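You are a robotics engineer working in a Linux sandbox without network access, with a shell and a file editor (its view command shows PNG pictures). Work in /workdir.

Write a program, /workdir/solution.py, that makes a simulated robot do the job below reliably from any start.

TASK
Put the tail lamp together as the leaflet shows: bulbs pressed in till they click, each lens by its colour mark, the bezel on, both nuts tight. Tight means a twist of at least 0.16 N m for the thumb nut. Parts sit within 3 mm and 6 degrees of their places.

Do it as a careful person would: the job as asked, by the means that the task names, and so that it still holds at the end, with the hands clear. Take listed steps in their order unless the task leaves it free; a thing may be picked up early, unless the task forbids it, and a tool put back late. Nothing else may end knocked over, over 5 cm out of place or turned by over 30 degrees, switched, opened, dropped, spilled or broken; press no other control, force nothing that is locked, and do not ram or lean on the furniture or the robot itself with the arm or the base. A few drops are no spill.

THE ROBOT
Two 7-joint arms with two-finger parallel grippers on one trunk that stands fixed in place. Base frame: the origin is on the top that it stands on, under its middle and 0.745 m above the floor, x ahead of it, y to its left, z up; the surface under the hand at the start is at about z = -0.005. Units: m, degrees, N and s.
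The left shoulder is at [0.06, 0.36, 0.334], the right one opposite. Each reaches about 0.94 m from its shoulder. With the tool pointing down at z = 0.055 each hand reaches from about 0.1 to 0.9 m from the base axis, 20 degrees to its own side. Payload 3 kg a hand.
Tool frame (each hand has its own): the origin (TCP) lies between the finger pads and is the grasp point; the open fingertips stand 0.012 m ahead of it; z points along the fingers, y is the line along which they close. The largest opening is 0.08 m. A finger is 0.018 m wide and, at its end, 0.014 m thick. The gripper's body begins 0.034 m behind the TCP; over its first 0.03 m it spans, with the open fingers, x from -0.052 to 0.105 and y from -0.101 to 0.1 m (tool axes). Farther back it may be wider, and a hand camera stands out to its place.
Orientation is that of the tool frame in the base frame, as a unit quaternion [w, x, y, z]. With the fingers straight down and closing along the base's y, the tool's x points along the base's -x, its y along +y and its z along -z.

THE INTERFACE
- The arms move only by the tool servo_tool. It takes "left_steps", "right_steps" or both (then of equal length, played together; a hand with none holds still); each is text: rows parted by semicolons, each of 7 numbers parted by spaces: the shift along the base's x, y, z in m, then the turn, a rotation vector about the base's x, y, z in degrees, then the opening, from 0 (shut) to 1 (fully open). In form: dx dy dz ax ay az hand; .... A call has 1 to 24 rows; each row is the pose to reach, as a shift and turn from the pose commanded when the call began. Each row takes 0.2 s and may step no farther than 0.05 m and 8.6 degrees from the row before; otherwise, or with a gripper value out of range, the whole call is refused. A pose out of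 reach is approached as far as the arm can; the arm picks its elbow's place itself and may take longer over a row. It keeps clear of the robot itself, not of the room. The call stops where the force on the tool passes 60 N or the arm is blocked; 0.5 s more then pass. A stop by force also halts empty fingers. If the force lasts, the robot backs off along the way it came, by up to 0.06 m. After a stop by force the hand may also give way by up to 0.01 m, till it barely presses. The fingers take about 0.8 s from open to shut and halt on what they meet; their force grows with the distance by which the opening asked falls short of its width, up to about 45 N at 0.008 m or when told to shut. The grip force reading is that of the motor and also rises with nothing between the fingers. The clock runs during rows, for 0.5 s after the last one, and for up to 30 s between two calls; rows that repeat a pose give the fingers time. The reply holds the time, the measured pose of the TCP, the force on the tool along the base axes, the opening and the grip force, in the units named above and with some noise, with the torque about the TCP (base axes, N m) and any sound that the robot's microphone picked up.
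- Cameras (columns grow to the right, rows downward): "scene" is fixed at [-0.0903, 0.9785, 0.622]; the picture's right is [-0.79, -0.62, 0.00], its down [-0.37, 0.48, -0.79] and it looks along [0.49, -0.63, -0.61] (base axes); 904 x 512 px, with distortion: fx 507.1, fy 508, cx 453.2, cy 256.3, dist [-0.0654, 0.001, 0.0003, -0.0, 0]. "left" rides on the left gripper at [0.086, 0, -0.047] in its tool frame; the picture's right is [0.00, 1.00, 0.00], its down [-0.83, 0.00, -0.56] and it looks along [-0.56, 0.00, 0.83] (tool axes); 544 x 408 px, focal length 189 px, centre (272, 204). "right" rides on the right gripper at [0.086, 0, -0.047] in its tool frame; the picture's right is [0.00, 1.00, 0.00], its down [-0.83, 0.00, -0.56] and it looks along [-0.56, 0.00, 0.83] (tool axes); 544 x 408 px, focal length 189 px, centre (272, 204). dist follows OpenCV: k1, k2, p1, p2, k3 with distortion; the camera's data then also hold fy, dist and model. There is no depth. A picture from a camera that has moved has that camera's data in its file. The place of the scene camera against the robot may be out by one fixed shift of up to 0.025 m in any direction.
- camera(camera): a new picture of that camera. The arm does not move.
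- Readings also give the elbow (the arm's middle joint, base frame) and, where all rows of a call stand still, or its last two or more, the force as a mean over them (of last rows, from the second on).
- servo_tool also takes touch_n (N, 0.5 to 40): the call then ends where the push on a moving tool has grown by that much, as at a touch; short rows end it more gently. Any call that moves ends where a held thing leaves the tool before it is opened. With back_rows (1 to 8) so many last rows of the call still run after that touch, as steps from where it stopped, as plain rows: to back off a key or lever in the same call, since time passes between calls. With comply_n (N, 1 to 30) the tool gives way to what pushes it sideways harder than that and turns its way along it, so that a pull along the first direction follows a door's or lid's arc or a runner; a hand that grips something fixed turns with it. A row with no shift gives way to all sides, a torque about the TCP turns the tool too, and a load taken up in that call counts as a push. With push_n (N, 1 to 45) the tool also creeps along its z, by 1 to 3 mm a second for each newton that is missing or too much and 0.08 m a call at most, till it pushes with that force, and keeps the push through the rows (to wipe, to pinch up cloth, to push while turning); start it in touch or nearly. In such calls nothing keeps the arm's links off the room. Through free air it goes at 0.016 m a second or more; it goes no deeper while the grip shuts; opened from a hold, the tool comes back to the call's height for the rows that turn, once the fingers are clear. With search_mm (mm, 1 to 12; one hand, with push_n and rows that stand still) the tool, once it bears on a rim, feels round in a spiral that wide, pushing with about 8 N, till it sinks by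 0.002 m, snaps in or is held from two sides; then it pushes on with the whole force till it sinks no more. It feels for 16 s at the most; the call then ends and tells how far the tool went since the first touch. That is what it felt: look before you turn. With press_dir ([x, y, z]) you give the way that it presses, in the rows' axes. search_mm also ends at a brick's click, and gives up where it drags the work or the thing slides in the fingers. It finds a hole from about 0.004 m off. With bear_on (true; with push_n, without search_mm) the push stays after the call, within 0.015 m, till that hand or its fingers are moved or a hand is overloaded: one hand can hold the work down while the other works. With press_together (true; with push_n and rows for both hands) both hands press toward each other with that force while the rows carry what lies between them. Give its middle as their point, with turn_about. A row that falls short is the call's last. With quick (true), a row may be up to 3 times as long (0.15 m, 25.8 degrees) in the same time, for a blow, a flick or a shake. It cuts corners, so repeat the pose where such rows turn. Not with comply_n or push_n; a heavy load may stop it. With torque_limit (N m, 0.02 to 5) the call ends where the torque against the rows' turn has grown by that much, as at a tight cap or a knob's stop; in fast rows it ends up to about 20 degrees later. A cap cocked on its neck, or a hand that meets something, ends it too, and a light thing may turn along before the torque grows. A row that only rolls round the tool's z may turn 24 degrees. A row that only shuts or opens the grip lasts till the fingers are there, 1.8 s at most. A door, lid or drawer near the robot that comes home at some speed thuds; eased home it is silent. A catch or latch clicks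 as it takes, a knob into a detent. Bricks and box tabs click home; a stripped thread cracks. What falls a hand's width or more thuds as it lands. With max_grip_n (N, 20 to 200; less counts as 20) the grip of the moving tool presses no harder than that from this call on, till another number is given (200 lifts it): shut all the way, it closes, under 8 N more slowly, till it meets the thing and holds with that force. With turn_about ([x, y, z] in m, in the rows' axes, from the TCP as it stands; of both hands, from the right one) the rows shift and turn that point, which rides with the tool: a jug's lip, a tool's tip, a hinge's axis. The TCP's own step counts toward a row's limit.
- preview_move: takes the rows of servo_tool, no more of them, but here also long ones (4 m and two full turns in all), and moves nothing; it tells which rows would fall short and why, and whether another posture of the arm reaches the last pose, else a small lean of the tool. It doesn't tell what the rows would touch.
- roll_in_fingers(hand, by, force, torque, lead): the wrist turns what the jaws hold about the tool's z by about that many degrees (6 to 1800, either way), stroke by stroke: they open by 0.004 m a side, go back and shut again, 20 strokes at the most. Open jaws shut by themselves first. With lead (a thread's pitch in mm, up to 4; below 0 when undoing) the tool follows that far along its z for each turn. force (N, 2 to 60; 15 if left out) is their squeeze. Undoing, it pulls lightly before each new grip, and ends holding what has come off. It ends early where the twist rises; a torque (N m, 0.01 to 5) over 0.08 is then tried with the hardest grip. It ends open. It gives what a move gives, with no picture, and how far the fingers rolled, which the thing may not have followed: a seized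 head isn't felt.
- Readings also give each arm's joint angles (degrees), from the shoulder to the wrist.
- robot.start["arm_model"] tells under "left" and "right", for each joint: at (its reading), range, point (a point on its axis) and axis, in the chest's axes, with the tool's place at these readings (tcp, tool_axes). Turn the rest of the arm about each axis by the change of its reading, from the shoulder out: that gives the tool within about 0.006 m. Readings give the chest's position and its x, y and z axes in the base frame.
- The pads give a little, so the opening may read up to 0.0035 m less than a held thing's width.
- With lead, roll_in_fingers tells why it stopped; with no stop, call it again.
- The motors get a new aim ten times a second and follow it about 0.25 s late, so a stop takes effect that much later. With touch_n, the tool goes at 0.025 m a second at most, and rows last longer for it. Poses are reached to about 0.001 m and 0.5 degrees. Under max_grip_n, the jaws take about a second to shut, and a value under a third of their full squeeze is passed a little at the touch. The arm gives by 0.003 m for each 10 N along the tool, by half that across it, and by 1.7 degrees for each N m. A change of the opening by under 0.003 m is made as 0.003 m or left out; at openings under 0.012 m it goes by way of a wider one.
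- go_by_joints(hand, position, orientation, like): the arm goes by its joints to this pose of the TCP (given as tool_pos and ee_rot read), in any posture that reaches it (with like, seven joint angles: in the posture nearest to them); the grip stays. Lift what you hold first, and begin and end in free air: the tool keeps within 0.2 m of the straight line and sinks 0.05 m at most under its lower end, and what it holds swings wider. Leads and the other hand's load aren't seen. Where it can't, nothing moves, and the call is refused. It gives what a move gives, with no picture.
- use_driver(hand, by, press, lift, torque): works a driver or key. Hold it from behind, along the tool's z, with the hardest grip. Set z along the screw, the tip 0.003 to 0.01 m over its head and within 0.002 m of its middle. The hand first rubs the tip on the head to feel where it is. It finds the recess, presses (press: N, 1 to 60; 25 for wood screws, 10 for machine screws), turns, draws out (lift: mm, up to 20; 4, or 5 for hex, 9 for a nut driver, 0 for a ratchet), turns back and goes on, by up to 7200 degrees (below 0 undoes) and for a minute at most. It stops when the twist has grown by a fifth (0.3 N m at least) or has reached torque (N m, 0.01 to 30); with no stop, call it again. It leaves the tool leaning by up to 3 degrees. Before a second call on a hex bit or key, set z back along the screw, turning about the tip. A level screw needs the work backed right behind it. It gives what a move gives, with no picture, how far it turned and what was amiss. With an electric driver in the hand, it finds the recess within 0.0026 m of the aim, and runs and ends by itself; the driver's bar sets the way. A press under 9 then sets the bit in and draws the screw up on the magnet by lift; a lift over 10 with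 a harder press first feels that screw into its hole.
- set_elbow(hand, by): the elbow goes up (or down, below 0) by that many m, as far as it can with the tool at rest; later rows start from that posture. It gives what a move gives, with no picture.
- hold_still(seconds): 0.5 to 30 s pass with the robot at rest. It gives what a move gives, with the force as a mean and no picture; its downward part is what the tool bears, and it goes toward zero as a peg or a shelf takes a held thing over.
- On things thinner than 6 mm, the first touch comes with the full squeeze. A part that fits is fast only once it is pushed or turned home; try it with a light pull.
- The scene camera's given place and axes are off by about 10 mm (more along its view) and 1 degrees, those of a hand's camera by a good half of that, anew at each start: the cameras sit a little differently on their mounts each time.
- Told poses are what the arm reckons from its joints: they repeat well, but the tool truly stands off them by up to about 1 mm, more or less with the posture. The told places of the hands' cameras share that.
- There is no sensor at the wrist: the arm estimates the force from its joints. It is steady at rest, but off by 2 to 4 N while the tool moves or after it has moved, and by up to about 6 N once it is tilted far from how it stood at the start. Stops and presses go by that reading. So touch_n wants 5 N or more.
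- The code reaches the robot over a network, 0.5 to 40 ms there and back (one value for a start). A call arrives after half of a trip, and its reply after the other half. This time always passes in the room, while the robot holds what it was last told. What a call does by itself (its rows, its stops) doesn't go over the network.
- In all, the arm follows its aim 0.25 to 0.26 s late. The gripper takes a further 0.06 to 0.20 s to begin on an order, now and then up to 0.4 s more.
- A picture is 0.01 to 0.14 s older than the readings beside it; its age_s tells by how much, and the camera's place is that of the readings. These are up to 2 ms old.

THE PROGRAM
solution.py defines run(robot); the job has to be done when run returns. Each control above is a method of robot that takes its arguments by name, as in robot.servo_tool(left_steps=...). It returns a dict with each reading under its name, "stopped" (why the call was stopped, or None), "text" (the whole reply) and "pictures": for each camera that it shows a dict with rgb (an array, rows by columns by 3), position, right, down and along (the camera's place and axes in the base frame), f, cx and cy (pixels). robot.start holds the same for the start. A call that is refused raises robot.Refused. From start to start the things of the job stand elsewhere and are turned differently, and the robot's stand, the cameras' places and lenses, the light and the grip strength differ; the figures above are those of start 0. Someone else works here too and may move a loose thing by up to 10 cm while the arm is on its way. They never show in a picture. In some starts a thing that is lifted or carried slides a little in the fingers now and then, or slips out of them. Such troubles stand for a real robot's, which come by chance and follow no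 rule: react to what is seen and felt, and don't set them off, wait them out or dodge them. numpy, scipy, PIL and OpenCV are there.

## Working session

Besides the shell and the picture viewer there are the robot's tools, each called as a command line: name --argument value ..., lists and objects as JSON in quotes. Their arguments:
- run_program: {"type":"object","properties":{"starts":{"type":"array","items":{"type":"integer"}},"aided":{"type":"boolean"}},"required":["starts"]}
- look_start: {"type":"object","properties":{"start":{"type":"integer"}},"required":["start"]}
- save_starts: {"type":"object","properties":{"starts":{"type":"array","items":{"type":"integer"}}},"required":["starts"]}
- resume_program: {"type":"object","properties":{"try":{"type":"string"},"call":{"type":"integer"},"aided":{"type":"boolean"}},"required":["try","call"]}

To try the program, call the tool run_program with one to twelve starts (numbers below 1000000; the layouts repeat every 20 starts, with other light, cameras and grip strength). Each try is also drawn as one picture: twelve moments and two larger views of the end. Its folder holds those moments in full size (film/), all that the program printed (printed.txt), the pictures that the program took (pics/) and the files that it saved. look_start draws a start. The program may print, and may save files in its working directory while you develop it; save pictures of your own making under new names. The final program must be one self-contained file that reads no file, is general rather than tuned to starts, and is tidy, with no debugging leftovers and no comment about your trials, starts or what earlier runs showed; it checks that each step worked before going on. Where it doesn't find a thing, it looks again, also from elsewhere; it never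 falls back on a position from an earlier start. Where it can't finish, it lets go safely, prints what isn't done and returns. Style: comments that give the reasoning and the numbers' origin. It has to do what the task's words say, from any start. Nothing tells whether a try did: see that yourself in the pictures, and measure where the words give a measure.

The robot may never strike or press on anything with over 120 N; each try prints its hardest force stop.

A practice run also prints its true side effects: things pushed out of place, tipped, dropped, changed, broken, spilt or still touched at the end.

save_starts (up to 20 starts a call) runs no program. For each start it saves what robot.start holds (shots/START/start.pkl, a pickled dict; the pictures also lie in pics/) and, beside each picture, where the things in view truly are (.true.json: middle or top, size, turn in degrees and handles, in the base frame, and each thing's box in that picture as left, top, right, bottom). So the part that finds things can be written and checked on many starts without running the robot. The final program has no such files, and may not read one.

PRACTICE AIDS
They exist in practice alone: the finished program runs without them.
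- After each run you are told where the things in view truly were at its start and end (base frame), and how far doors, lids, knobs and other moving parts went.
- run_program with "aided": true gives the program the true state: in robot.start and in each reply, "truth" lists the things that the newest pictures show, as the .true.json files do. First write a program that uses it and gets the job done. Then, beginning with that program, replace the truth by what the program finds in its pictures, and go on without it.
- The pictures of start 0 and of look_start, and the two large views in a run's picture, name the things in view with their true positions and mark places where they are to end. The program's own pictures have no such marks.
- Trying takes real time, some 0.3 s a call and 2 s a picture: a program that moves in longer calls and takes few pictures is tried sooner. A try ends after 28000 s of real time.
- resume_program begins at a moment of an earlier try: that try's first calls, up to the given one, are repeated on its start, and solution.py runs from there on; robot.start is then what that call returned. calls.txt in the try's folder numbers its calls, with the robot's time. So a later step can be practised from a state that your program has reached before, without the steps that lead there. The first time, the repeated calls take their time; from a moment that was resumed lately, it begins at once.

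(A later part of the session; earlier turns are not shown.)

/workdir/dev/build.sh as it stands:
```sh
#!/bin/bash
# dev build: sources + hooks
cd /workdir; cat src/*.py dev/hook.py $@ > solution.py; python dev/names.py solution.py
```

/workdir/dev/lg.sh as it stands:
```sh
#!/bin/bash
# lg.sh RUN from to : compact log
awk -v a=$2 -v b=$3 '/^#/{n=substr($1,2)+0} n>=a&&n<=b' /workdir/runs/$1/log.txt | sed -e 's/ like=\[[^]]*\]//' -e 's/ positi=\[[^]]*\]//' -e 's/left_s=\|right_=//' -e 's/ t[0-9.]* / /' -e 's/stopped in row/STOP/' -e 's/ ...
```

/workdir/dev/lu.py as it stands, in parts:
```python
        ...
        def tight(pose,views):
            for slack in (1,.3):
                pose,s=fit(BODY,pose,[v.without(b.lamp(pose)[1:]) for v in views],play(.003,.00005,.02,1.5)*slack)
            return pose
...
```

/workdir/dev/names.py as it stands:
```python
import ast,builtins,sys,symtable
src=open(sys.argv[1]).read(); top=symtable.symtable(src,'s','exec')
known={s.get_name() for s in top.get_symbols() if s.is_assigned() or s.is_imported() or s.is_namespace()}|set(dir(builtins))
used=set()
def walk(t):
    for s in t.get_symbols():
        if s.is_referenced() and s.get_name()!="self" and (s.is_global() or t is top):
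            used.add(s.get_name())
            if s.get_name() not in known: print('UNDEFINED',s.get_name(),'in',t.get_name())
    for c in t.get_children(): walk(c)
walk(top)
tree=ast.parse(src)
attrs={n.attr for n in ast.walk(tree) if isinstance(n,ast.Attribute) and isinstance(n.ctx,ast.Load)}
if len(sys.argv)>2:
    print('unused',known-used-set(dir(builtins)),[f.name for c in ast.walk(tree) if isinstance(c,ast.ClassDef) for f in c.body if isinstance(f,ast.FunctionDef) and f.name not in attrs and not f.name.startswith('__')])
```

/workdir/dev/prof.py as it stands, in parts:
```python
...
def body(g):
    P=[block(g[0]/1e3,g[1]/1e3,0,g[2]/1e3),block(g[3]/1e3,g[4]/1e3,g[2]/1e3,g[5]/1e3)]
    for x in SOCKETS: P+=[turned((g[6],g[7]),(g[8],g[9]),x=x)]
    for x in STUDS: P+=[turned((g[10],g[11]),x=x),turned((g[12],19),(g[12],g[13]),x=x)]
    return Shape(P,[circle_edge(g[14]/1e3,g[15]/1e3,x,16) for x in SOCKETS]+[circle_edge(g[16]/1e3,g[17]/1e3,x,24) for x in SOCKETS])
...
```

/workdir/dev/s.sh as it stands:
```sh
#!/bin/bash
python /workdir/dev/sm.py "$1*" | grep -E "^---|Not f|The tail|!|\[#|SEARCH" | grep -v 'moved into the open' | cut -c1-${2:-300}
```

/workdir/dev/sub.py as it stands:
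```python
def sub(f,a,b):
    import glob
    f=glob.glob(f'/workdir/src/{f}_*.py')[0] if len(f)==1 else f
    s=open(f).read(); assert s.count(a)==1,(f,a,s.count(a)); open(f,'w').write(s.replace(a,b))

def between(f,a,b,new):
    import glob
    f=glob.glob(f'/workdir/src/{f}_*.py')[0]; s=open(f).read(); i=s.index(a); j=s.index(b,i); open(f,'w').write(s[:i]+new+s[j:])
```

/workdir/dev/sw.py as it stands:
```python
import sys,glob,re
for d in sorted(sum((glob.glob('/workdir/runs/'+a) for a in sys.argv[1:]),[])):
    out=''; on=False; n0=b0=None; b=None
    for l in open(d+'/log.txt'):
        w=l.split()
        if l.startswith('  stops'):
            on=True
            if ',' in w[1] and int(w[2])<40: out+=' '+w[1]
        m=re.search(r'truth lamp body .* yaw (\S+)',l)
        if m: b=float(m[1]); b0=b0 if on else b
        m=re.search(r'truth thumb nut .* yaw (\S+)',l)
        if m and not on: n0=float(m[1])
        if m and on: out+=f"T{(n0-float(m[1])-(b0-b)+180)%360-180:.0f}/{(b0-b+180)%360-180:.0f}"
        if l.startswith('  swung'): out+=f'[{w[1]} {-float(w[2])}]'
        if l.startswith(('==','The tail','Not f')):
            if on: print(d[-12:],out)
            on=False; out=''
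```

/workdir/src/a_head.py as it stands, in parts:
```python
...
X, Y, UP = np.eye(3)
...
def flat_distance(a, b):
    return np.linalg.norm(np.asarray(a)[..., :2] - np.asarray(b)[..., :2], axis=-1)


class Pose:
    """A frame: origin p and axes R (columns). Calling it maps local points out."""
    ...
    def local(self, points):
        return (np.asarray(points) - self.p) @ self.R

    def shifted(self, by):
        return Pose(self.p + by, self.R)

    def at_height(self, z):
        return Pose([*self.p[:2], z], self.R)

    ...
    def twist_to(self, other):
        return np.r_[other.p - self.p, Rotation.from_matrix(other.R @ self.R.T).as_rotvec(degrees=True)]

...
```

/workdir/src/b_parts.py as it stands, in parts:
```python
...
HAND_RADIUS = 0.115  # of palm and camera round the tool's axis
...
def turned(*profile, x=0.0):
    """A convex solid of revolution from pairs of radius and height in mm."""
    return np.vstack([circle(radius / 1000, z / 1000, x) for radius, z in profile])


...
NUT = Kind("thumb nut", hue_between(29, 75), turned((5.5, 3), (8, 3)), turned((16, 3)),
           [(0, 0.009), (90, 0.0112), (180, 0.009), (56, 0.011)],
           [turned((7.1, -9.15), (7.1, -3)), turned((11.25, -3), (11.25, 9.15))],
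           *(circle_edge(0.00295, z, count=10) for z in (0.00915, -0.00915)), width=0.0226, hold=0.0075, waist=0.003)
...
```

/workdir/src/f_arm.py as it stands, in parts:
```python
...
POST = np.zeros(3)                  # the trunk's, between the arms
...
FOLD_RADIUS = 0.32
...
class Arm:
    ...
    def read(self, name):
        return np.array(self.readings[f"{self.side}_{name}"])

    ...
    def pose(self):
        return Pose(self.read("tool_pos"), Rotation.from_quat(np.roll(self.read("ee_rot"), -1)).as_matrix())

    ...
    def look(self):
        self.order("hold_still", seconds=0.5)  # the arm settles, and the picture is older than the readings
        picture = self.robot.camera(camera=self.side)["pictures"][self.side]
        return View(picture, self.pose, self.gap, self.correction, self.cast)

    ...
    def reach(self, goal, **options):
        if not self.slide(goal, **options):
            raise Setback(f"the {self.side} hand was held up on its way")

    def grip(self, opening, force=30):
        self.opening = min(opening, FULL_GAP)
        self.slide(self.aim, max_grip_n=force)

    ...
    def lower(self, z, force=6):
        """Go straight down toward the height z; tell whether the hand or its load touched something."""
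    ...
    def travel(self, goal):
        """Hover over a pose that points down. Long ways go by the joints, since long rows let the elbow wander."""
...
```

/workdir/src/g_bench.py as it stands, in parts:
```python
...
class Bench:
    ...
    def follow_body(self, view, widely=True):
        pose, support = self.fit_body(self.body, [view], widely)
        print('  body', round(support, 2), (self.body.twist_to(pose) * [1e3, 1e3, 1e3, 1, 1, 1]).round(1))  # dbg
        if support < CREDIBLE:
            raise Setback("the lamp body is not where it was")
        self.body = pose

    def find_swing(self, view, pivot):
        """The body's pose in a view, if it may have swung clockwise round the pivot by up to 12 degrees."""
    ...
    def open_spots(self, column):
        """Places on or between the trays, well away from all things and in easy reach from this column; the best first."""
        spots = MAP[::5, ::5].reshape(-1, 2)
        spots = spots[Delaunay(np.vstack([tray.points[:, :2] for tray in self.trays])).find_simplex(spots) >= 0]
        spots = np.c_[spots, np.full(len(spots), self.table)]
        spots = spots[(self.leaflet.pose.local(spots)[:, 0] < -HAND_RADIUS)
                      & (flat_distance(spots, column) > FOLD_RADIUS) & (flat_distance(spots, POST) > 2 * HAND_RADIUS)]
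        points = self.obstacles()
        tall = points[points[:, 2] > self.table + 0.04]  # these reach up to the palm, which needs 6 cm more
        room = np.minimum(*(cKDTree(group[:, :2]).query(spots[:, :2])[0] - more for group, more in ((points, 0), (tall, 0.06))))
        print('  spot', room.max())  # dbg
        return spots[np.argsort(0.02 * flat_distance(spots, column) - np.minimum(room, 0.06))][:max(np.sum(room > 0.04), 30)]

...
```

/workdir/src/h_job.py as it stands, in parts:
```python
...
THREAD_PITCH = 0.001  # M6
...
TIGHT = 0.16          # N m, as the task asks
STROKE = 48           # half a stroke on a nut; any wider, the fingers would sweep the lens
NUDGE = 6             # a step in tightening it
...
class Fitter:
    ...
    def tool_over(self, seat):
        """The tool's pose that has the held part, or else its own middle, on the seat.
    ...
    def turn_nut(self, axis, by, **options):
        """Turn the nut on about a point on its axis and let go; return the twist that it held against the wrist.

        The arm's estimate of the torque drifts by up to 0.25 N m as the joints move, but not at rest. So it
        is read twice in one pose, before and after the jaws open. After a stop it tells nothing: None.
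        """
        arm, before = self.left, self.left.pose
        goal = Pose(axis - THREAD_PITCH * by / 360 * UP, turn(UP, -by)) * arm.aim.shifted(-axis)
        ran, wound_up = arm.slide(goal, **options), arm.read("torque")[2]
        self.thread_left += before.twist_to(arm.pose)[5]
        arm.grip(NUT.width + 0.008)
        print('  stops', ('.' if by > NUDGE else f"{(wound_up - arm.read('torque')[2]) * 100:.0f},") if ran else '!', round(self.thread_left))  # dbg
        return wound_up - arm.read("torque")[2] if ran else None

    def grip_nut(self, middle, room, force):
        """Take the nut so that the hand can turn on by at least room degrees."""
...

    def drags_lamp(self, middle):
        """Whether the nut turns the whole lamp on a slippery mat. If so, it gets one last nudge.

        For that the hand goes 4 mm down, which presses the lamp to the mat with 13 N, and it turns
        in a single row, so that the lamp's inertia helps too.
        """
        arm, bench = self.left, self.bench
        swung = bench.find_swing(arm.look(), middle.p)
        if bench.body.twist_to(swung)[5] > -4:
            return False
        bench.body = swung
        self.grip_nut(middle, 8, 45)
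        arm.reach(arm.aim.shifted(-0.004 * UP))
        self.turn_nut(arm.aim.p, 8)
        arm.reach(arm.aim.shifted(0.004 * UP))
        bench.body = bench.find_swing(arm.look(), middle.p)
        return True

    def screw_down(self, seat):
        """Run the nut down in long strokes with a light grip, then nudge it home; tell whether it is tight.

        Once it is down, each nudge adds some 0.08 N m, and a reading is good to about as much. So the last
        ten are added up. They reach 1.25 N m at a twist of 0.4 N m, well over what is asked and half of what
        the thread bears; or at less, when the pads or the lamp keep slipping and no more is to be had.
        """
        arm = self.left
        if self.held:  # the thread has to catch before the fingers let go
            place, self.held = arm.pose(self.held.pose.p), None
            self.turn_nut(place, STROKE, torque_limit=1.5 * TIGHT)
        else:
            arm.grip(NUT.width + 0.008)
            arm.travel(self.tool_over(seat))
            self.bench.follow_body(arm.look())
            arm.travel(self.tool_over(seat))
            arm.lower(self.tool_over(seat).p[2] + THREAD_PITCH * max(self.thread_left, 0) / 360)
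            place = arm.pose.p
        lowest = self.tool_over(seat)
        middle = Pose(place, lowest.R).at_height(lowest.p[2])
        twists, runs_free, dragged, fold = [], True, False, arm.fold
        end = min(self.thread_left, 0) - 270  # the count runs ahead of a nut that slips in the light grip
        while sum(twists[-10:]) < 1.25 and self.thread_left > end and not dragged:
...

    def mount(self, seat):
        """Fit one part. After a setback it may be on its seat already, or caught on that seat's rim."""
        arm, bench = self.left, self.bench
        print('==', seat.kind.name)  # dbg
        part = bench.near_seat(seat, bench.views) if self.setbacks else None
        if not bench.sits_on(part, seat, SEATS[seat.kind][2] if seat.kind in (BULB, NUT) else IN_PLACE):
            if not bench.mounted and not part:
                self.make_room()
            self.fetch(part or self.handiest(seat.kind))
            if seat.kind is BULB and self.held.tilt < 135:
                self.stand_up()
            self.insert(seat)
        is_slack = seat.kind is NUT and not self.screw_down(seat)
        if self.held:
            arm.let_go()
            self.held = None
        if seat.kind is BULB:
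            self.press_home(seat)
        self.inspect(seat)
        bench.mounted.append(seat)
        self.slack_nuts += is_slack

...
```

run_program --starts '[309,318,319]' --aided true

```text
start 309: the program ran to its end; ended at 1762 s after 1188 calls; force stops 0; side effects: none; picture: runs/074_start309/film.png
truly, at the start (base frame, m): lamp body middle [0.312, 0.223, 0.015], turned 44.0 degrees; orange lens middle [0.314, 0.548, 0.024], turned -82.0 degrees; red lens middle [0.291, 0.716, 0.024], turned -82.0 degrees; white lens middle [0.312, 0.633, 0.024], turned -82.0 degrees; chrome bezel middle [0.323, -0.033, 0.011], turned 11.0 degrees; pearl bulb middle [0.207, 0.688, 0.012], turned 7.0 degrees; pearl bulb middle [0.204, 0.649, 0.021], turned -82.0 degrees; pearl bulb middle [0.245, 0.599, 0.012], turned 115.0 degrees; thumb nut middle [0.243, 0.457, 0.005], turned -6.0 degrees; thumb nut middle [0.318, -0.11, 0.009], turned -79.0 degrees; tail lamp leaflet middle [0.577, 0.242, 0.129], turned -80.0 degrees; black parts tray middle [0.263, 0.626, 0.003], turned -82.0 degrees; black parts tray middle [0.329, -0.062, 0.003], turned -79.0 degrees
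truly, at the end (base frame, m): lamp body middle [0.303, 0.226, 0.015], turned 33.0 degrees; orange lens middle [0.255, 0.195, 0.036], turned 166.0 degrees; red lens middle [0.303, 0.225, 0.036], turned -101.0 degrees; white lens middle [0.35, 0.256, 0.036], turned -43.0 degrees; chrome bezel middle [0.303, 0.226, 0.019], turned -147.0 degrees; thumb nut middle [0.394, 0.284, 0.032], turned -110.0 degrees; thumb nut middle [0.212, 0.167, 0.032], turned 57.0 degrees; black parts tray middle [0.263, 0.626, 0.003], turned -82.0 degrees; red t-shirt middle [0.366, -0.297, 0.025], its own corners (two of the hem, then the upper outer ends) [[0.388, -0.305, 0.002], [0.358, -0.295, 0.053], [0.266, -0.309, 0.001], [0.46, -0.282, 0.001]], the middle of its top edge [0.263, -0.224, 0.004], 23% lying open
calls 1188 shots 140 cpu 81

start 318: the program ran to its end; ended at 1267 s after 833 calls; force stops 0; side effects: none; picture: runs/074_start318/film.png
truly, at the start (base frame, m): lamp body middle [0.312, 0.223, 0.011], turned 112.0 degrees; orange lens middle [0.405, 0.474, 0.019], turned -92.0 degrees; red lens middle [0.411, 0.644, 0.019], turned -92.0 degrees; white lens middle [0.418, 0.559, 0.019], turned -92.0 degrees; chrome bezel middle [0.38, -0.081, 0.007], turned -3.0 degrees; pearl bulb middle [0.283, 0.646, 0.007], turned -119.0 degrees; pearl bulb middle [0.363, 0.55, 0.007], turned -97.0 degrees; pearl bulb middle [0.339, 0.5, 0.007], turned -24.0 degrees; thumb nut middle [0.31, 0.464, 0.005], turned -92.0 degrees; thumb nut middle [0.356, -0.154, 0.005], turned -93.0 degrees; black parts tray middle [0.368, 0.561, -0.001], turned -92.0 degrees; tail lamp leaflet middle [0.606, 0.203, 0.124], turned -92.0 degrees; red t-shirt middle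 [0.307, -0.351, 0.021], its own corners (two of the hem, then the upper outer ends) [[0.329, -0.363, -0.003], [0.3, -0.347, 0.048], [0.207, -0.347, -0.003], [0.403, -0.351, -0.003]], the middle of its top edge [0.219, -0.262, -0.001], 23% lying open
truly, at the end (base frame, m): lamp body middle [0.32, 0.225, 0.011], turned 99.0 degrees; orange lens middle [0.328, 0.169, 0.031], turned -133.0 degrees; red lens middle [0.319, 0.225, 0.031], turned 56.0 degrees; white lens middle [0.311, 0.28, 0.031], turned 27.0 degrees; chrome bezel middle [0.319, 0.225, 0.015], turned 99.0 degrees; thumb nut middle [0.303, 0.331, 0.028], turned -127.0 degrees; thumb nut middle [0.336, 0.118, 0.028], turned -76.0 degrees; black parts tray middle [0.368, 0.561, -0.001], turned -92.0 degrees; red t-shirt middle [0.307, -0.351, 0.021], its own corners (two of the hem, then the upper outer ends) [[0.329, -0.363, -0.003], [0.3, -0.347, 0.048], [0.207, -0.347, -0.003], [0.403, -0.351, -0.003]], the middle of its top edge [0.219, -0.262, -0.001], 23% lying open; shallow basket middle [0.309, -0.338, 0.017], turned -2.0 degrees
calls 833 shots 77 cpu 36

start 319: the program ran to its end; ended at 1187 s after 774 calls; force stops 0; side effects: none; picture: runs/074_start319/film.png
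truly, at the start (base frame, m): lamp body middle [0.324, 0.169, 0.011], turned -129.0 degrees; orange lens middle [0.449, 0.381, 0.02], turned -94.0 degrees; red lens middle [0.461, 0.551, 0.02], turned -94.0 degrees; white lens middle [0.465, 0.466, 0.02], turned -94.0 degrees; chrome bezel middle [0.362, -0.181, 0.007], turned -10.0 degrees; pearl bulb middle [0.314, 0.581, 0.007], turned -74.0 degrees; pearl bulb middle [0.3, 0.467, 0.007], turned 161.0 degrees; pearl bulb middle [0.358, 0.438, 0.017], turned -94.0 degrees; thumb nut middle [0.353, 0.375, 0.005], turned -94.0 degrees; thumb nut middle [0.329, -0.251, 0.005], turned -100.0 degrees; black parts tray middle [0.415, 0.469, -0.001], turned -94.0 degrees; black parts tray middle [0.357, -0.211, -0.001], turned -100.0 degrees
truly, at the end (base frame, m): lamp body middle [0.32, 0.173, 0.011], turned -142.0 degrees; orange lens middle [0.363, 0.208, 0.032], turned 174.0 degrees; red lens middle [0.319, 0.173, 0.032], turned 172.0 degrees; white lens middle [0.276, 0.138, 0.032], turned 154.0 degrees; chrome bezel middle [0.319, 0.173, 0.015], turned 39.0 degrees; thumb nut middle [0.235, 0.106, 0.028], turned 163.0 degrees; thumb nut middle [0.404, 0.24, 0.028], turned -149.0 degrees; red t-shirt middle [0.297, -0.44, 0.021], its own corners (two of the hem, then the upper outer ends) [[0.317, -0.453, -0.002], [0.29, -0.435, 0.049], [0.197, -0.427, -0.003], [0.393, -0.447, -0.003]], the middle of its top edge [0.215, -0.344, 0.0], 23% lying open; black parts tray middle [0.415, 0.469, -0.001], turned -94.0 degrees; shallow basket middle [0.3, -0.427, 0.017], turned -6.0 degrees
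calls 774 shots 89 cpu 45
```

```bash
cd /workdir && python dev/sw.py '074*' | cut -c1-700; bash dev/s.sh 074
```

```text
074_start309  1, 0, 3, 1, 6, 10,[0.75 0.1]T2/0 17,[0.7 0.0]T7/0 25,[0.72 0.2]T7/0 20,[0.68 2.1]T10/2 23,[0.7 7.6]T10/8[0.69 -0.0]T11/8T11/8T11/8
074_start309  9,[0.65 0.1]T-5/0 9,[0.63 0.1]T1/0 19,[0.68 0.2]T7/0 6,[0.72 1.9]T11/2 12,[0.66 7.3]T12/7[0.7 1.8]T13/8T13/8
074_start318  0, 9,[0.84 0.9]T-2/1 11,[0.76 0.6]T3/1 13,[0.9 0.9]T9/1 9,[0.8 4.1]T11/4[0.81 0.1]T11/4T11/4
074_start318  -4, 2, -9, 16,[0.81 -0.1]T7/0 17,[0.72 0.2]T11/1 11,[0.8 4.9]T12/5[0.86 -0.1]T14/5T14/5
074_start319  -5, 0, 11,[0.62 0.2]T0/0 23,[0.65 0.2]T5/0 15,[0.68 0.3]T9/0 43,[0.69 1.0]T13/1 9,[0.67 4.9]T14/5[0.65 3.2]T18/8T18/8
074_start319  1, 3, -5, 24,[0.72 0.8]T10/1 9,[0.71 4.2]T12/4[0.63 0.1]T16/5T16/5T16/5
--- 074_start309
white: g6.6 r0.37 [#429 LEFT TOOL] !#429 the white lens has slipped out of the fingers.
thumb: g6.6 r0.54 h69 h74 s5.2.!-2,.............!-2,....!1,...1,0,3,1,6,10,17,25,20,23,. F0/0.4 F78/1.5
thumb: g6.3 r0.21 fo0.07 !#792 the thumb nut is not where it was.
thumb: F0/4.4 g4.5M r0.15 [#849 reach] !#849 the left hand was held up on its way.
thumb: F0/6.6 g4.6M r0.15 [#911 reach] !#911 the left hand was held up on its way.
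thumb: F0/3.9 g6.9 r0.35 h64 h75 s5.6..!-1,.....!1,....!0,...!-3,....!-1,..9,9,19,6,12,. F79/0.0
The tail lamp is assembled.
--- 074_start318
thumb: g6.5 r0.27 h80 h84 s5.6...!2,..!1,!-7,..............!-1,..-4,2,-9,16,17,11,. F63/0.3
Not finished: 1 thumb nut not felt to be tight.
--- 074_start319
red: g6.4 r0.45 [#286 LEFT TOOL] !#286 the red lens has slipped out of the fingers.
thumb: g6.6 r0.67 h72 h80 s5.4........!-1,...............-5,0,11,23,15,43,9,. F70/0.2
thumb: g6.6 r0.29 h70 h73 s6.1..........!2,..!0,..........1,3,-5,24,9,. F0/0.2 F77/1.3
The tail lamp is assembled.
```

```bash
cd /workdir && grep -n "swung" runs/074_start318/log.txt | head; n=$(grep -n "swung" runs/074_start318/log.txt | sed -n 2p | cut -d: -f1); sed -n "$n,$((n+42))p" runs/074_start318/log.txt | cut -c1-220
```

```text
749:  swung 0.84 -0.9
757:  swung 0.76 -0.6
766:  swung 0.9 -0.9
774:  swung 0.8 -4.1
784:  swung 0.81 -0.1
995:  swung 0.81 0.1
1003:  swung 0.72 -0.2
1011:  swung 0.8 -4.9
1021:  swung 0.86 0.1
  swung 0.76 -0.6
    truth lamp body [0.323, 0.224, 0.011] err [ 0.2  0.5 -0.7] tilt 0 0.0 yaw 107.0 107.3
    truth thumb nut [0.356, 0.121, 0.028] err [0.2 0.1 6.8] tilt 0 0.0 yaw -60.0 0.0
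#619 t930.7 servo l left_s=12x[0 0 0 0 0 94.89 0.38] -> [0.3559 0.1212 0.0343] F[-2.6 0.4 0.6] Tz-0.21 g0.0308/0.0 q[50 17 -7 157 16 7 3]  
#620 t931.6 servo l left_s=1x[0 0 0 0 0 0 0] max_gr=45 -> [0.3558 0.1212 0.0342] F[-3.6 0.8 0.9] Tz-0.25 g0.0226/43.9 q[50 17 -7 157 16 7 3]  
#621 t932.9 servo l left_s=4x[0 0 -0 -0 -0 -6 0] -> [0.3556 0.1211 0.0342] F[-2.7 2.0 1.3] Tz-0.07 g0.0226/43.7 q[49 17 -6 157 15 6 -1]  
#622 t933.8 servo l left_s=1x[0 0 0 0 0 0 0.38] max_gr=30 -> [0.3563 0.1218 0.0342] F[-1.7 1.1 1.1] Tz-0.2 g0.0306/0.1 q[48 17 -6 157 14 6 -2]  
  stops 13, -5
#624 shot 64
  swung 0.9 -0.9
    truth lamp body [0.323, 0.224, 0.011] err [ 2.1  0.1 -0.7] tilt 0 0.0 yaw 107.0 107.1
    truth thumb nut [0.355, 0.121, 0.028] err [1.2 0.1 6.8] tilt 0 0.0 yaw -66.0 0.0
#625 t936.0 servo l left_s=1x[0 0 0 0 0 0 0] max_gr=45 -> [0.3563 0.1217 0.0342] F[-1.6 1.1 0.8] Tz-0.11 g0.0226/44.0 q[48 17 -6 157 15 6 -2]  
#626 t937.4 servo l left_s=4x[0 0 -0 -0 -0 -6 0] -> [0.356 0.1213 0.0342] F[-3.5 4.5 2.7] Tz0.03 g0.0228/44.5 q[47 17 -5 157 12 6 -6]  
#627 t938.3 servo l left_s=1x[0 0 0 0 0 0 0.38] max_gr=30 -> [0.356 0.1213 0.0341] F[-1.1 2.6 1.0] Tz-0.06 g0.0308/0.1 q[47 17 -5 157 12 6 -6]  
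  stops 9, -10
#629 shot 65
  swung 0.8 -4.1
    truth lamp body [0.329, 0.226, 0.011] err [ 1.8 -0.4 -0.7] tilt 0 0.0 yaw 104.0 103.9
    truth thumb nut [0.355, 0.121, 0.028] err [1.2 0.1 6.8] tilt 0 0.0 yaw -71.0 0.0
#630 t940.5 servo l left_s=1x[0 0 0 0 0 0 0] max_gr=45 -> [0.356 0.1212 0.0341] F[-0.7 2.3 1.0] Tz-0.03 g0.0228/43.7 q[47 17 -5 157 12 6 -6]  
#631 t941.2 servo l left_s=1x[0 0 -0.004 0 0 0 0] -> [0.356 0.1212 0.0341] F[-5.0 4.5 13.5] Tz-0.07 g0.0228/44.4 q[47 17 -5 157 12 6 -6]  
#632 t941.9 servo l left_s=1x[0 0 -0 -0 -0 -8 0] -> [0.3564 0.1203 0.0338] F[-5.7 3.7 13.5] Tz0.09 g0.0228/44.3 q[45 17 -4 157 10 6 -12]  
#633 t943.8 servo l left_s=1x[0 0 0 0 0 0 0.38] max_gr=30 -> [0.3563 0.1203 0.0337] F[-3.0 2.3 1.7] Tz-0.1 g0.0308/0.0 q[45 17 -4 157 10 6 -12]  
  stops . -18
#634 t944.5 servo l left_s=1x[0 0 0.004 0 0 0 0.38] -> [0.3556 0.1213 0.0345] F[-0.7 2.8 1.9] Tz-0.07 g0.0308/0.1 q[45 16 -4 157 9 6 -12]  
#636 shot 66
  swung 0.81 -0.1
    truth lamp body [0.329, 0.226, 0.011] err [ 1.4 -0.3 -0.7] tilt 0 0.0 yaw 104.0 103.7
    truth thumb nut [0.355, 0.121, 0.028] err [1.2 0.1 6.8] tilt 0 0.0 yaw -71.0 0.0
#637 t947.1 servo l left_s=4x[0 0 0.0001 0 0 -28 0.38] -> [0.3558 0.1215 0.0343] F[-3.1 4.2 0.1] Tz-0.21 g0.0308/0.1 q[39 16 0 158 -1 6 -32]  
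#638 t948.6 servo l left_s=5x[0 0 0.0802 0 0 0 0.38] -> [0.3558 0.1217 0.1145] F[-1.4 2.0 -1.1] Tz-0.2 g0.0308/0.1 q[38 -1 1 160 0 21 -33]  
#639 t949.3 servo l left_s=1x[-0.0002 -0.0003 -0 0 0 -4.18 0.38] -> [0.3561 0.1214 0.1145] F[-2.0 2.4 1.2] Tz-0.24 g0.0308/0.1 q[38 -1 1 160 0 20 -37]  
#641 shot 67
  body 0.85 [-0.9  0.1 -0.   0.   0.   0.3]
  filled 0.88 1.0 [ 0.2  0.  -0.1] 0.2
    truth thumb nut [0.355, 0.121, 0.028] err [ 0.7 -0.  -0.8] tilt 0 0.0 yaw -71.0 104.1
== thumb nut
#642 t951.5 servo l left_s=1x[0 0 0 0 0 0 0.48] max_gr=30 -> [0.3561 0.1214 0.1144] F[-2.0 2.4 1.2] Tz-0.24 g0.0388/0.1 q[38 -1 1 160 0 20 -37]  
#643 t952.4 servo l left_s=2x[-0.0355 0.0287 0.01 0 0 -0 0.48] -> [0.3199 0.1502 0.1241] F[-2.1 2.2 1.3] Tz-0.22 g0.0388/0.0 q[38 -9 1 168 0 21 -38]  
#644 t953.5 go_by l positi=[0.266 0.096 0.125] like=[52.0 -9.0 0.0 168.0 0.0 21.0 -37.316] -> [0.2655 0.0955 0.1251] F[-0.6 1.8 1.3] Tz-0.17 g0.0388/0.1 q[51 -9 1 168 0 22 -38]  
#645 t954.8 go_by l positi=[0.296 0.075 0.134] like=[44.2 -6.771 8.771 165.343 23.486 14.8 -38.657] -> [0.2961 0.0747 0.1338] F[-3.4 2.5 2.0] Tz-0.12 g0.0388/0.1 q[44 -7 8 165 23 15 -38]  
#646 t956.0 go_by l positi=[0.33 0.072 0.14] like=[37.5 -4.143 16.143 162.786 46.571 8.0 -39.714] -> [0.3297 0.0715 0.1401] F[-3.0 0.2 0.6] Tz-0.08 g0.0388/0.1 q[38 -4 16 163 47 8 -40]  
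```

```bash
cd /workdir && bash dev/lg.sh 074_start309 812 851 250
```

```text
#812 shot 97
#813 go_by l -> [0.346 0.1111 0.2398] F[-0.6 -1.3 -0.9] Tz0.05 g0.0387/0.0 q[34 -7 7 138 -1 73 -3]  
#815 shot 98
#816 go_by l -> [0.3716 -0.0697 0.2399] F[-0.5 -1.2 -1.2] Tz-0.04 g0.0387/0.0 q[59 18 -5 106 0 81 -4]  
#818 shot 99
#819 go_by l -> [0.37 -0.223 0.2395] F[-1.1 -1.6 -1.5] Tz0.06 g0.0387/0.1 q[64 38 -3 73 0 88 -4]  
#821 shot 100
#822 go_by l -> [0.3033 0.1079 0.2395] F[-0.4 -0.5 -1.0] Tz0.09 g0.0387/0.0 q[42 -27 4 161 3 46 74]  
#824 shot 101
  sight thumb nut [(0.73, [0.1789, 0.4461, 0.0055], 0)]
  sight ring [(0.89, [0.2132, 0.5839, 0.0105], 0), (0.88, [0.2043, 0.6482, 0.0105], 0), (0.87, [0.1954, 0.7125, 0.0105], 0)]
== thumb nut
  filled 0.0 0.0 [ 0.2  2.3 -3.7] 0.3
    truth thumb nut [0.232, 0.142, 0.032] err [161.3 142.1   0.4] tilt 0 0.0 yaw 65.0 41.5
#825 l 1x[0 0 0 0 0 0 0.37] max_gr=30 -> [0.3034 0.1078 0.2396] F[-0.3 -0.7 -0.9] Tz0.1 g0.0307/0.0 q[42 -27 4 161 3 47 74]  
#826 go_by l -> [0.2662 0.0961 0.125] F[-1.1 -0.8 -1.1] Tz0.19 g0.0307/0.0 q[53 -9 -1 168 -1 22 77]  
#827 go_by l -> [0.2787 0.0605 0.1338] F[-1.0 -0.9 -1.2] Tz0.17 g0.0307/0.1 q[58 -7 -7 165 -24 15 59]  
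#828 go_by l -> [0.2739 0.0278 0.14] F[-1.1 -0.2 -0.9] Tz0.11 g0.0307/0.0 q[56 -4 -5 163 -44 8 40]  
#829 go_by l -> [0.2528 0.0081 0.1399] F[0.5 -0.7 -0.9] Tz0.24 g0.0307/0.1 q[53 -1 -4 160 -70 1 24]  
#830 go_by l -> [0.2241 0.0098 0.134] F[0.3 -0.9 -0.5] Tz0.09 g0.0307/0.1 q[52 1 -3 158 -92 -5 6]  
#831 go_by l -> [0.2008 0.0378 0.1245] F[-1.2 -0.3 -0.8] Tz0.25 g0.0307/0.2 q[78 4 -30 154 -120 -12 -6]  
#832 go_by l -> [0.1952 0.0875 0.1161] F[-0.5 -0.5 -1.1] Tz0.05 g0.0307/0.2 q[91 6 -43 152 -140 -19 -27]  
#833 go_by l -> [0.2179 0.1503 0.1198] F[-0.4 -0.1 -1.3] Tz0.07 g0.0307/0.1 q[101 9 -54 150 -162 -26 -46]  
#834 go_by l -> [0.2742 0.516 0.1201] F[-0.5 -1.0 -0.8] Tz0.19 g0.0307/0.0 q[12 9 -54 150 -162 -26 -17]  
#835 l 5x[-0.0957 -0.0693 -0.05 -8.36 9.96 -0 0.37] -> [0.1788 0.4465 0.0696] F[-0.1 -1.4 -0.2] Tz0.11 g0.0307/0.1 q[-2 16 -45 162 -152 -21 -34]  
#837 shot 102
  follow 0.85 [ 0.4  0.4 -0. ]
  grasp 4.5 0.0 True [   0.147   35.972 -175.972]
#838 l 1x[0.0004 0.0004 0 -0 0 0 0.37] -> [0.1787 0.4463 0.0703] F[-0.4 -1.4 -0.8] Tz0.06 g0.0307/0.1 q[-1 16 -45 162 -152 -21 -34]  
#839 l 1x[0 0 0 0 0 0 0.37] max_gr=30 -> [0.1787 0.4463 0.0703] F[-0.5 -1.4 -0.8] Tz0.07 g0.0307/0.1 q[-1 16 -45 162 -152 -21 -34]  
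#840 l 12x[0 0 -0.0354 0 0 0 0.37] touch_=6 -> [0.1791 0.4462 0.0344] F[-1.2 -0.7 -1.4] Tz0.11 g0.0307/0.0 q[-17 22 -32 162 -141 -15 -48]  
#842 shot 103
  follow 0.85 [ 0.1  0.1 -0.1]
    truth thumb nut [0.179, 0.446, 0.005] err [0.4 0.7 0.4] tilt 0 0.0 yaw -6.0 -0.8
#843 l 1x[0.0001 0.0001 0 0 0 0 0.37] -> [0.1791 0.4462 0.0346] F[-1.1 -0.7 -1.4] Tz0.13 g0.0307/0.1 q[-17 22 -32 162 -141 -15 -48]  
#844 l 8x[0 0 -0.0217 0 0 0 0.37] touch_=6 -> [0.1796 0.4463 0.0126] F[-0.2 -0.3 -0.8] Tz0.05 g0.0307/0.0 q[-28 25 -23 162 -136 -11 -55]  
#845 l 1x[0 0 0 0 0 0 0] max_gr=30 -> [0.1796 0.4463 0.0126] F[-0.3 -0.4 -0.7] Tz0.06 g0.0224/29.1 q[-28 25 -23 162 -136 -11 -55]  
#846 l 3x[0 0 0.0571 0 0 0 0] -> [0.1794 0.4466 0.0699] F[-0.8 -0.8 -1.3] Tz0.05 g0.0224/29.2 q[0 17 -47 162 -151 -22 -35]  
  spot 0.08050046875832524
#847 l 5x[0.095 0.069 0.05 8.36 -9.96 0 0] -> [0.2747 0.5158 0.1199] F[-1.7 -0.5 -1.7] Tz0.12 g0.0224/29.1 q[19 11 -62 150 -158 -27 -22]  
#848 go_by l -> [0.2558 0.5396 0.1205] F[-0.4 -0.4 -1.3] Tz0.02 g0.0224/29.2 q[6 9 -54 150 -163 -26 29]  
#849 l 3x[0.0447 0.0409 -0.005 -12.99 -0.51 0 0] -> [0.2811 0.5629 0.1163] F[-0.4 -0.9 -2.2] Tz0.12 g0.0224/29.3 q[-36 15 -14 139 -164 -33 28]  left hand out of reach, approached as far as the arm can: row 2 (row 2: joint 5, 6 at its end (1 is at the
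Setback: the left hand was held up on its way.
#851 l 2x[-0.0259 -0.0237 0.0037 7.38 0.22 -0 0] -> [0.2553 0.5393 0.1201] F[-0.3 -0.5 -1.1] Tz0.11 g0.0224/29.2 q[2 8 -49 149 -165 -26 32]  
```

```bash
cd /workdir && cat dev/spots.py; cat dev/cover.py; bash dev/lg.sh 074_start309 905 925 250
```

```text
exec(open('dev/lib.py').read())
K={k.name:k for k in [BULB,*LENSES,NUT,BEZEL,RING,LEAFLET]}
class R: start=pickle.load(open(glob.glob('shots/*/start.pkl')[0],'rb'))
for run,z,body,leaf,trays,rings,loose in pickle.load(open('dev/benches.pk','rb')):
    T=lambda t:Thing(K[t[0]],Pose(*t[1:]))
    f=Fitter(R); b=f.bench=Bench(z); b.body=Pose(*body); b.leaflet=T(leaf); b.trays=[Thing(k,Pose(*t[1:])) for k,t in zip(TRAYS,trays)]; b.rings=list(map(T,rings)); b.lens_order=LENSES
    seats=f.to_do(); left=list(map(T,loose)); out=run[-3:]
    for i,seat in enumerate(seats):
        b.mounted=seats[:i]; src=[t for t in left if t.kind is seat.kind][0]; left.remove(src); b.loose=list(left)
        if i not in (0,2,3,7): continue
        with contextlib.redirect_stdout(None): S=b.open_spots(COLUMN)
        o=b.obstacles(); t=o[o[:,2]>z+.04]
        out+=f' | {S[0][:2].round(2)} n{len(S)}'+''.join(f' {flat_distance(o,s).min()*1e3:.0f}/{flat_distance(t,s).min()*1e3:.0f}' for s in (S[0],S[20]))
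    print(out)
exec(open('dev/lib.py').read())
import collections
K={k.name:k for k in [BULB,*LENSES,NUT,BEZEL,RING,LEAFLET]}
class R: start=pickle.load(open(glob.glob('shots/*/start.pkl')[0],'rb'))
rng=np.random.default_rng(1); stats=collections.defaultdict(list)
for run,z,body,leaf,trays,rings,loose in pickle.load(open('dev/benches.pk','rb')):
    T=lambda t:Thing(K[t[0]],Pose(*t[1:]))
    f=Fitter(R); b=f.bench=Bench(z); b.body=Pose(*body); b.leaflet=T(leaf); b.trays=[Thing(k,Pose(*t[1:])) for k,t in zip(TRAYS,trays)]; b.rings=list(map(T,rings)); b.lens_order=LENSES
    seats=f.to_do(); left=list(map(T,loose))
    for i,seat in enumerate(seats):
        b.mounted=seats[:i]; src=[t for t in left if t.kind is seat.kind][0]; left.remove(src)
        if seat.kind is BEZEL: continue
        b.loose=list(left); obs=cKDTree(np.vstack([b.obstacles(),circle(.1,0)+COLUMN,b.body(np.mgrid[-.12:.12:.01,-.04:.05:.01,0:1].reshape(3,-1).T)])[:,:2])
        for rep in range(int(sys.argv[1])*(3 if seat.kind is NUT else 1)):
            tilt,h=seat.kind.rests[0 if seat.kind is BULB else rng.integers(len(seat.kind.rests))]
            # rolls till it meets something
            d=turn(UP,rng.uniform(0,360))@X; r=seat.kind.width/2+.001
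            for _ in range(50):
                p=src.pose.p+rng.normal(size=3)*.03
                if obs.query(p[:2])[0]>r and flat_distance(p,COLUMN)>.11: break
            for _ in range(int(rng.exponential(30))):
                if obs.query((p+.002*d)[:2])[0]<r: break
                p=p+.002*d
            t=Thing(seat.kind,Pose([*p[:2],b.ground(p)+h],turn(UP,rng.uniform(0,360))@turn(Y,tilt))); b.loose=left+[t]
            try:
                g=f.plan_grasp(t); room=clearance(g.pose,g.opening,b.obstacles(but=t)); res=('M' if g.makeshift else 'ok')+('-' if room<-.001 else '')
            except Setback: res='NONE'
            if res=='NONE' and len(sys.argv)>2: print(run[-3:],seat.kind.name,tilt,'r %.3f'%flat_distance(p,COLUMN),'obs %.3f'%obs.query(p[:2])[0],'leaf %.3f'%b.leaflet.pose.local(p)[0],'lamp',abs(b.body.local(p)[:2]).round(3))
            stats[seat.kind.name.split()[-1],tilt].append(res)
for k,v in sorted(stats.items()): print(k,len(v),{r:round(100*c/len(v)) for r,c in sorted(collections.Counter(v).items())})
#905 l 1x[-0.0001 0.0002 0 0 0 0 0.37] -> [0.1799 0.4459 0.0344] F[-0.6 -0.3 -0.8] Tz0.17 g0.0294/0.1 q[-17 22 -32 162 -141 -15 -47]  
#906 l 8x[0 0 -0.0217 0 0 0 0.37] touch_=6 -> [0.1797 0.4463 0.0132] F[-0.1 -1.0 -1.2] Tz0.21 g0.0294/0.0 q[-27 26 -23 161 -137 -11 -53]  
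#907 l 1x[0 0 0 0 0 0 0] max_gr=30 -> [0.1797 0.4463 0.0132] F[-0.2 -0.9 -1.1] Tz0.23 g0.0224/29.9 q[-27 26 -23 161 -137 -11 -53]  
#908 l 3x[0 0 0.0571 0 0 0 0] -> [0.1791 0.4465 0.0701] F[0.1 -0.6 -2.3] Tz0.08 g0.0224/30.3 q[0 16 -46 162 -151 -22 -35]  
  spot 0.08059902131586776
#909 l 5x[0.095 0.0686 0.05 8.36 -9.96 0 0] -> [0.2751 0.5151 0.1199] F[-0.6 0.0 -2.1] Tz-0.05 g0.0224/30.1 q[20 11 -62 150 -158 -26 -22]  
#910 go_by l -> [0.2432 0.5516 0.1195] F[-0.9 -0.2 -1.5] Tz0.13 g0.0224/29.2 q[4 10 -55 150 -162 -26 25]  
#911 l 3x[0.0466 0.0487 -0.005 -12.98 -0.74 -0 0] -> [0.2687 0.5786 0.1159] F[0.3 -0.4 -1.3] Tz0.07 g0.0224/30.0 q[-38 15 -16 139 -164 -33 26]  left hand out of reach, approached as far as the arm can: row 2 (row 2: joint 5, 6 at its end (1 is at the
Setback: the left hand was held up on its way.
#913 l 2x[-0.0257 -0.0269 0.0041 6.88 0.6 0.01 0] -> [0.2433 0.5515 0.1199] F[-0.9 0.5 -2.6] Tz0.19 g0.0224/30.1 q[-3 9 -48 149 -165 -26 29]  
#914 go_by l -> [0.2752 0.5155 0.1197] F[-0.1 0.2 -1.0] Tz0.1 g0.0224/30.1 q[8 9 -48 149 -165 -26 -14]  
#915 l 5x[-0.095 -0.0686 -0.05 -8.36 9.96 -0 0] -> [0.1801 0.4462 0.0696] F[-0.4 0.0 -2.2] Tz0.19 g0.0224/29.4 q[1 17 -47 163 -150 -22 -36]  
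#916 l 24x[0 0 -0.0706 0 0 0 0] touch_=6 -> [0.1798 0.4459 0.0133] F[-0.8 -0.8 -0.6] Tz0.09 g0.0224/29.9 q[-27 25 -25 162 -134 -11 -57] STOP 21 changed 
#917 l 1x[0 0 0 0 0 0 0.41] max_gr=30 -> [0.1804 0.4464 0.0127] F[0.3 -0.6 -1.9] Tz0.04 g0.0323/0.0 q[-27 25 -25 162 -134 -11 -57]  
#918 l 3x[0 0 0.0567 0 0 0 0.41] -> [0.1799 0.4467 0.0695] F[-1.5 -0.4 -1.8] Tz0.03 g0.0323/0.1 q[1 17 -49 163 -149 -22 -38]  
#919 l 5x[0.095 0.0686 0.05 8.36 -9.96 0 0.41] -> [0.2751 0.5149 0.1199] F[-1.1 -1.0 -1.2] Tz0.09 g0.0323/0.2 q[20 11 -62 150 -158 -27 -22]  
#920 go_by l -> [0.2231 0.1507 0.12] F[-1.6 0.4 -0.9] Tz0.12 g0.0323/0.1 q[98 9 -50 150 -165 -26 -14]  
#921 go_by l -> [0.1968 0.0888 0.1163] F[-0.9 -1.7 -1.3] Tz0.11 g0.0323/0.1 q[91 6 -43 152 -141 -19 -18]  
#922 go_by l -> [0.1996 0.0379 0.1241] F[-0.7 -1.3 -1.3] Tz0.12 g0.0323/0.1 q[86 4 -37 154 -120 -12 -20]  
#923 go_by l -> [0.2216 0.009 0.135] F[-0.5 -1.3 -1.8] Tz0.18 g0.0323/0.0 q[80 1 -30 158 -92 -6 -28]  
#924 go_by l -> [0.2503 0.0073 0.141] F[-1.3 -0.6 -1.1] Tz0.22 g0.0323/0.1 q[79 -2 -30 160 -72 1 -31]  
#925 go_by l -> [0.2725 0.0266 0.139] F[-0.8 -0.3 -0.6] Tz0.12 g0.0323/0.0 q[63 -4 -12 163 -47 7 -36]  
```

```bash
cd /workdir && cat > /tmp/e.py <<'EOF'
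exec(open('dev/sub.py').read())
between('h', '    def drags_lamp', '    def mount(', '''    def drags_lamp(self, middle):
        """Whether the whole lamp has turned with the nut, as it may on a slippery mat; if so, note where it is."""
        swung = self.bench.find_swing(self.left.look(), middle.p)
        if self.bench.body.twist_to(swung)[5] > -4:
            return False
        self.bench.body = swung
        return True

    def bear_down(self, middle):
        """A last nudge for a lamp that turns along; return the twist.

        The hand goes 4 mm down, which presses the lamp to the mat with 13 N, and it turns
        in a single row, so that the lamp's inertia helps too.
        """
        arm = self.left
        self.grip_nut(middle, 8, 45)
        arm.reach(arm.aim.shifted(-0.004 * UP))
        twist = self.turn_nut(arm.aim.p, 8)
        arm.reach(arm.aim.shifted(0.004 * UP))
        self.drags_lamp(middle)
        return twist or 0

    def start_nut(self, seat):
        """Get the open fingers round the nut on its stud; return the tool's pose in the middle of its last stroke."""
        arm = self.left
        if self.held:  # the thread has to catch before the fingers let go
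            place, self.held = arm.pose(self.held.pose.p), None
            self.turn_nut(place, STROKE, torque_limit=1.5 * TIGHT)
        else:
            arm.grip(NUT.width + 0.008)
            arm.travel(self.tool_over(seat))
            self.bench.follow_body(arm.look())
            arm.travel(self.tool_over(seat))
            arm.lower(self.tool_over(seat).p[2] + THREAD_PITCH * max(self.thread_left, 0) / 360)
            place = arm.pose.p
        lowest = self.tool_over(seat)
        return Pose(place, lowest.R).at_height(lowest.p[2])

    def screw_down(self, seat):
        """Run the nut down in long strokes with a light grip, then nudge it home; tell whether it is tight.

        Once it is down, each nudge adds some 0.08 N m, and a reading is good to about as much. So the last
        ten are added up. They reach 1.25 N m at a twist of 0.4 N m, well over what is asked and half of what
        the thread bears; or at less, when the pads keep slipping and no more is to be had.
        """
        arm, middle = self.left, self.start_nut(seat)
        twists, runs_free, dragged, fold = [], True, False, arm.fold
        end = min(self.thread_left, 0) - 270  # the count runs ahead of a nut that slips in the light grip
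        while sum(twists[-10:]) < 1.25 and self.thread_left > end and not dragged:
            stroke = min(self.thread_left - 3 * NUDGE, 2 * STROKE)
            if runs_free and stroke > NUDGE:
                self.grip_nut(middle, 2 * STROKE, 25)
                runs_free = self.turn_nut(arm.aim.p, stroke, torque_limit=1.5 * TIGHT) is not None
                twists = []
            else:
                self.grip_nut(middle, NUDGE, 45)
                twists.append(self.turn_nut(arm.aim.p, NUDGE, spin=2) or 0)
                runs_free = twists[-1] < TIGHT / 2
                dragged = max(twists) > TIGHT / 2 and self.drags_lamp(middle)
        if dragged:
            twists.append(self.bear_down(middle))
        arm.reach(middle.turned(STROKE * fold))  # at the stroke's other end, a folded wrist has no room to rise
        # One reading may be chance. It takes a second sign, and turning the lamp's weight on the mat is one.
        return sum(twist >= TIGHT for twist in twists) + dragged >= 2

''')
sub('h', "'.' if by > NUDGE else", "'.' if by > 8 else")
sub('g', '''        spots = spots[(self.leaflet.pose.local(spots)[:, 0] < -HAND_RADIUS)
                      & (flat_distance(spots, column) > FOLD_RADIUS) & (flat_distance(spots, POST) > 2 * HAND_RADIUS)]
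''', '''        spots = spots[(self.leaflet.pose.local(spots)[:, 0] < -HAND_RADIUS)
                      & (flat_distance(spots, column) > FOLD_RADIUS + 0.025)  # where the wrist unfolds for certain
                      & (flat_distance(spots, POST) > 2 * HAND_RADIUS)]
''')
EOF
python /tmp/e.py && bash dev/build.sh && python dev/spots.py | cut -c1-200
```

```text
300 | [0.28 0.09] n30 59/209 39/210 | [0.28 0.09] n30 59/167 42/245 | [0.28 0.09] n30 59/128 42/245 | [0.31 0.6 ] n140 65/199 71/223
301 | [0.31 0.12] n87 87/220 73/166 | [0.3  0.11] n87 78/177 73/136 | [0.3  0.11] n87 78/177 73/136 | [0.3  0.11] n221 78/166 65/174
302 | [0.25 0.07] n55 70/261 53/218 | [0.25 0.07] n54 70/153 53/117 | [0.25 0.07] n54 70/153 53/117 | [0.3  0.61] n188 67/273 69/239
303 | [0.25 0.07] n133 103/280 76/230 | [0.25 0.07] n133 103/218 76/201 | [0.25 0.07] n133 103/174 76/150 | [0.3  0.61] n205 62/251 94/161
304 | [0.24 0.  ] n168 61/292 66/252 | [0.24 0.  ] n145 61/128 69/120 | [0.24 0.  ] n145 61/128 69/120 | [0.38 0.49] n252 86/249 90/289
305 | [0.43 0.32] n77 59/119 61/155 | [0.43 0.32] n58 59/119 72/112 | [0.43 0.32] n47 59/119 72/110 | [0.41 0.34] n229 63/126 61/241
306 | [0.37 0.05] n173 63/170 77/160 | [ 0.29 -0.03] n137 61/120 98/135 | [ 0.29 -0.03] n137 61/120 98/135 | [0.38 0.49] n275 73/236 112/138
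307 | [0.38 0.23] n239 76/125 71/273 | [0.23 0.01] n191 78/124 95/131 | [0.24 0.  ] n188 86/122 91/159 | [0.43 0.38] n380 67/199 79/197
308 | [0.31 0.12] n77 89/207 62/156 | [0.31 0.12] n77 89/170 62/134 | [0.31 0.12] n77 89/170 62/134 | [0.3  0.11] n221 80/172 69/179
309 | [0.34 0.1 ] n62 61/187 57/169 | [0.38 0.11] n37 72/122 61/104 | [0.38 0.11] n37 72/122 61/104 | [0.29 0.62] n203 73/258 64/227
310 | [0.31 0.12] n137 74/227 85/226 | [0.31 0.12] n138 74/178 71/183 | [0.31 0.12] n138 74/138 71/140 | [0.3  0.11] n318 88/142 85/144
311 | [0.23 0.01] n279 61/286 80/236 | [ 0.23 -0.01] n243 80/125 104/140 | [ 0.23 -0.01] n241 80/125 104/140 | [ 0.23 -0.02] n354 89/125 113/146
312 | [0.36 0.07] n93 63/149 63/195 | [0.31 0.02] n77 66/125 62/145 | [0.37 0.05] n66 84/120 53/116 | [0.3  0.61] n145 67/265 60/203
313 | [0.35 0.17] n50 67/172 60/189 | [0.35 0.17] n50 67/147 60/184 | [0.32 0.13] n50 66/139 60/151 | [0.3  0.61] n247 78/179 63/135
314 | [0.25 0.07] n146 96/294 83/282 | [0.25 0.07] n147 96/187 83/217 | [0.25 0.07] n146 96/153 72/142 | [0.25 0.07] n276 96/142 65/123
315 | [0.31 0.12] n40 59/224 48/150 | [0.31 0.12] n40 59/132 48/108 | [0.31 0.12] n40 59/132 48/108 | [0.31 0.6 ] n228 86/170 68/238
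316 | [0.31 0.12] n179 83/246 76/235 | [0.31 0.12] n169 83/122 73/233 | [0.31 0.12] n169 83/122 115/161 | [0.3  0.11] n382 95/125 106/165
317 | [0.31 0.12] n35 66/215 47/177 | [0.31 0.12] n35 66/124 47/120 | [0.31 0.12] n35 66/124 47/120 | [0.31 0.6 ] n186 78/194 89/203
318 | [0.25 0.07] n69 67/288 54/157 | [0.25 0.07] n65 67/121 54/114 | [0.25 0.07] n65 67/121 54/114 | [0.38 0.49] n234 63/184 76/185
329 | [0.33 0.09] n62 60/199 57/162 | [0.38 0.11] n37 72/122 68/104 | [0.38 0.11] n37 72/122 68/104 | [0.29 0.62] n205 73/257 72/218
```

```bash
cd /workdir && cat > dev/final.sh <<'EOF'
#!/bin/bash
# final build: no hooks, no debug lines
cd /workdir; cat src/*.py | grep -v '# dbg$' > solution.py; python dev/names.py solution.py u; python -m py_compile solution.py; wc solution.py
EOF
chmod +x dev/final.sh; dev/final.sh; awk 'length>120{print FILENAME": "FNR": "length": "$0}' solution.py; python -m pyflakes solution.py 2>&1 | head; grep -n "print(" solution.py
```

```text
unused {'line_edge', 'run', 'outline'} []
 1586  9968 80583 solution.py
solution.py: 232: 126:                width=0.046, hold=-0.001, waist=-0.005)  # the pads stay on the wall: they can catch on the edge under the dome
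solution.py: 257: 123:             np.vstack([circle_edge(radius, z, x, 20) for x in SOCKETS for radius, z in ((0.0077, 0.028), (0.0165, 0.0232))]
solution.py: 258: 130:                       + [line_edge(mark + (x, -0.005, 0), mark + (x, 0.005, 0), 8) for mark in MARKS for x in (-0.0142, 0.0142)]),
solution.py: 264: 127:                [(0, 0)], [np.vstack([np.linspace([0, y, 0.003], [0.14, y, 0.265], 25) for y in np.linspace(-0.21, 0.21, 29)])],
solution.py: 269: 123:               frame_edge(x - 0.004, y - 0.004, 0.014), yaws=range(-90, 90, 3)) for x, y in ((0.145, 0.135), (0.14, 0.085))]
solution.py: 523: 124:     green = sum((2.0 * is_mat(rgb) - 1) * steepness ** 10 for rgb, steepness in (from_above(view, table) for view in views))
solution.py: 921: 121:         on_tray = any((abs(tray.pose.local([*place[:2], 0])) < tray.kind.inside.max(0))[:2].all() for tray in self.trays)
solution.py: 929: 122:         things = [self.leaflet, *self.trays, *self.rings, *self.loose, *([] if but and but.kind is BODY else self.lamp())]
solution.py: 944: 124:                        for view in best_views(self.views, mark, 6) if pose.local(view.camera.p)[1] < 0.5 * view.camera.p[2]]
solution.py: 983: 125:                  for place, yaw, _ in likely_places(guise, self.views, self.table, 14 if kind.width < 0.03 else 7, self.area)
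solution.py: 1018: 123:         """Places on or between the trays, well away from all things and in easy reach from this column; the best first."""
solution.py: 1027: 128:         room = np.minimum(*(cKDTree(group[:, :2]).query(spots[:, :2])[0] - more for group, more in ((points, 0), (tall, 0.06))))
solution.py: 1028: 125:         return spots[np.argsort(0.02 * flat_distance(spots, column) - np.minimum(room, 0.06))][:max(np.sum(room > 0.04), 30)]
solution.py: 1108: 121:             + [Grasp(pointing_down(top + up * UP, foot + way + skew), kind.width, 0.005 + abs(skew) / 4e4 + up / 6, True)
solution.py: 1110: 124:             + [Grasp(pointing_down(top - ends.mean() * along, foot + way), np.ptp(ends), 0.005, True) for way in (-90, 90)])
python3.13: No module named pyflakes
1563:                print(f"Setback: {why}.")
1572:                print(f"Setback: {why}.")
1578:        print(f"Not finished: {', '.join(undone)}." if undone else "The tail lamp is assembled.")
```

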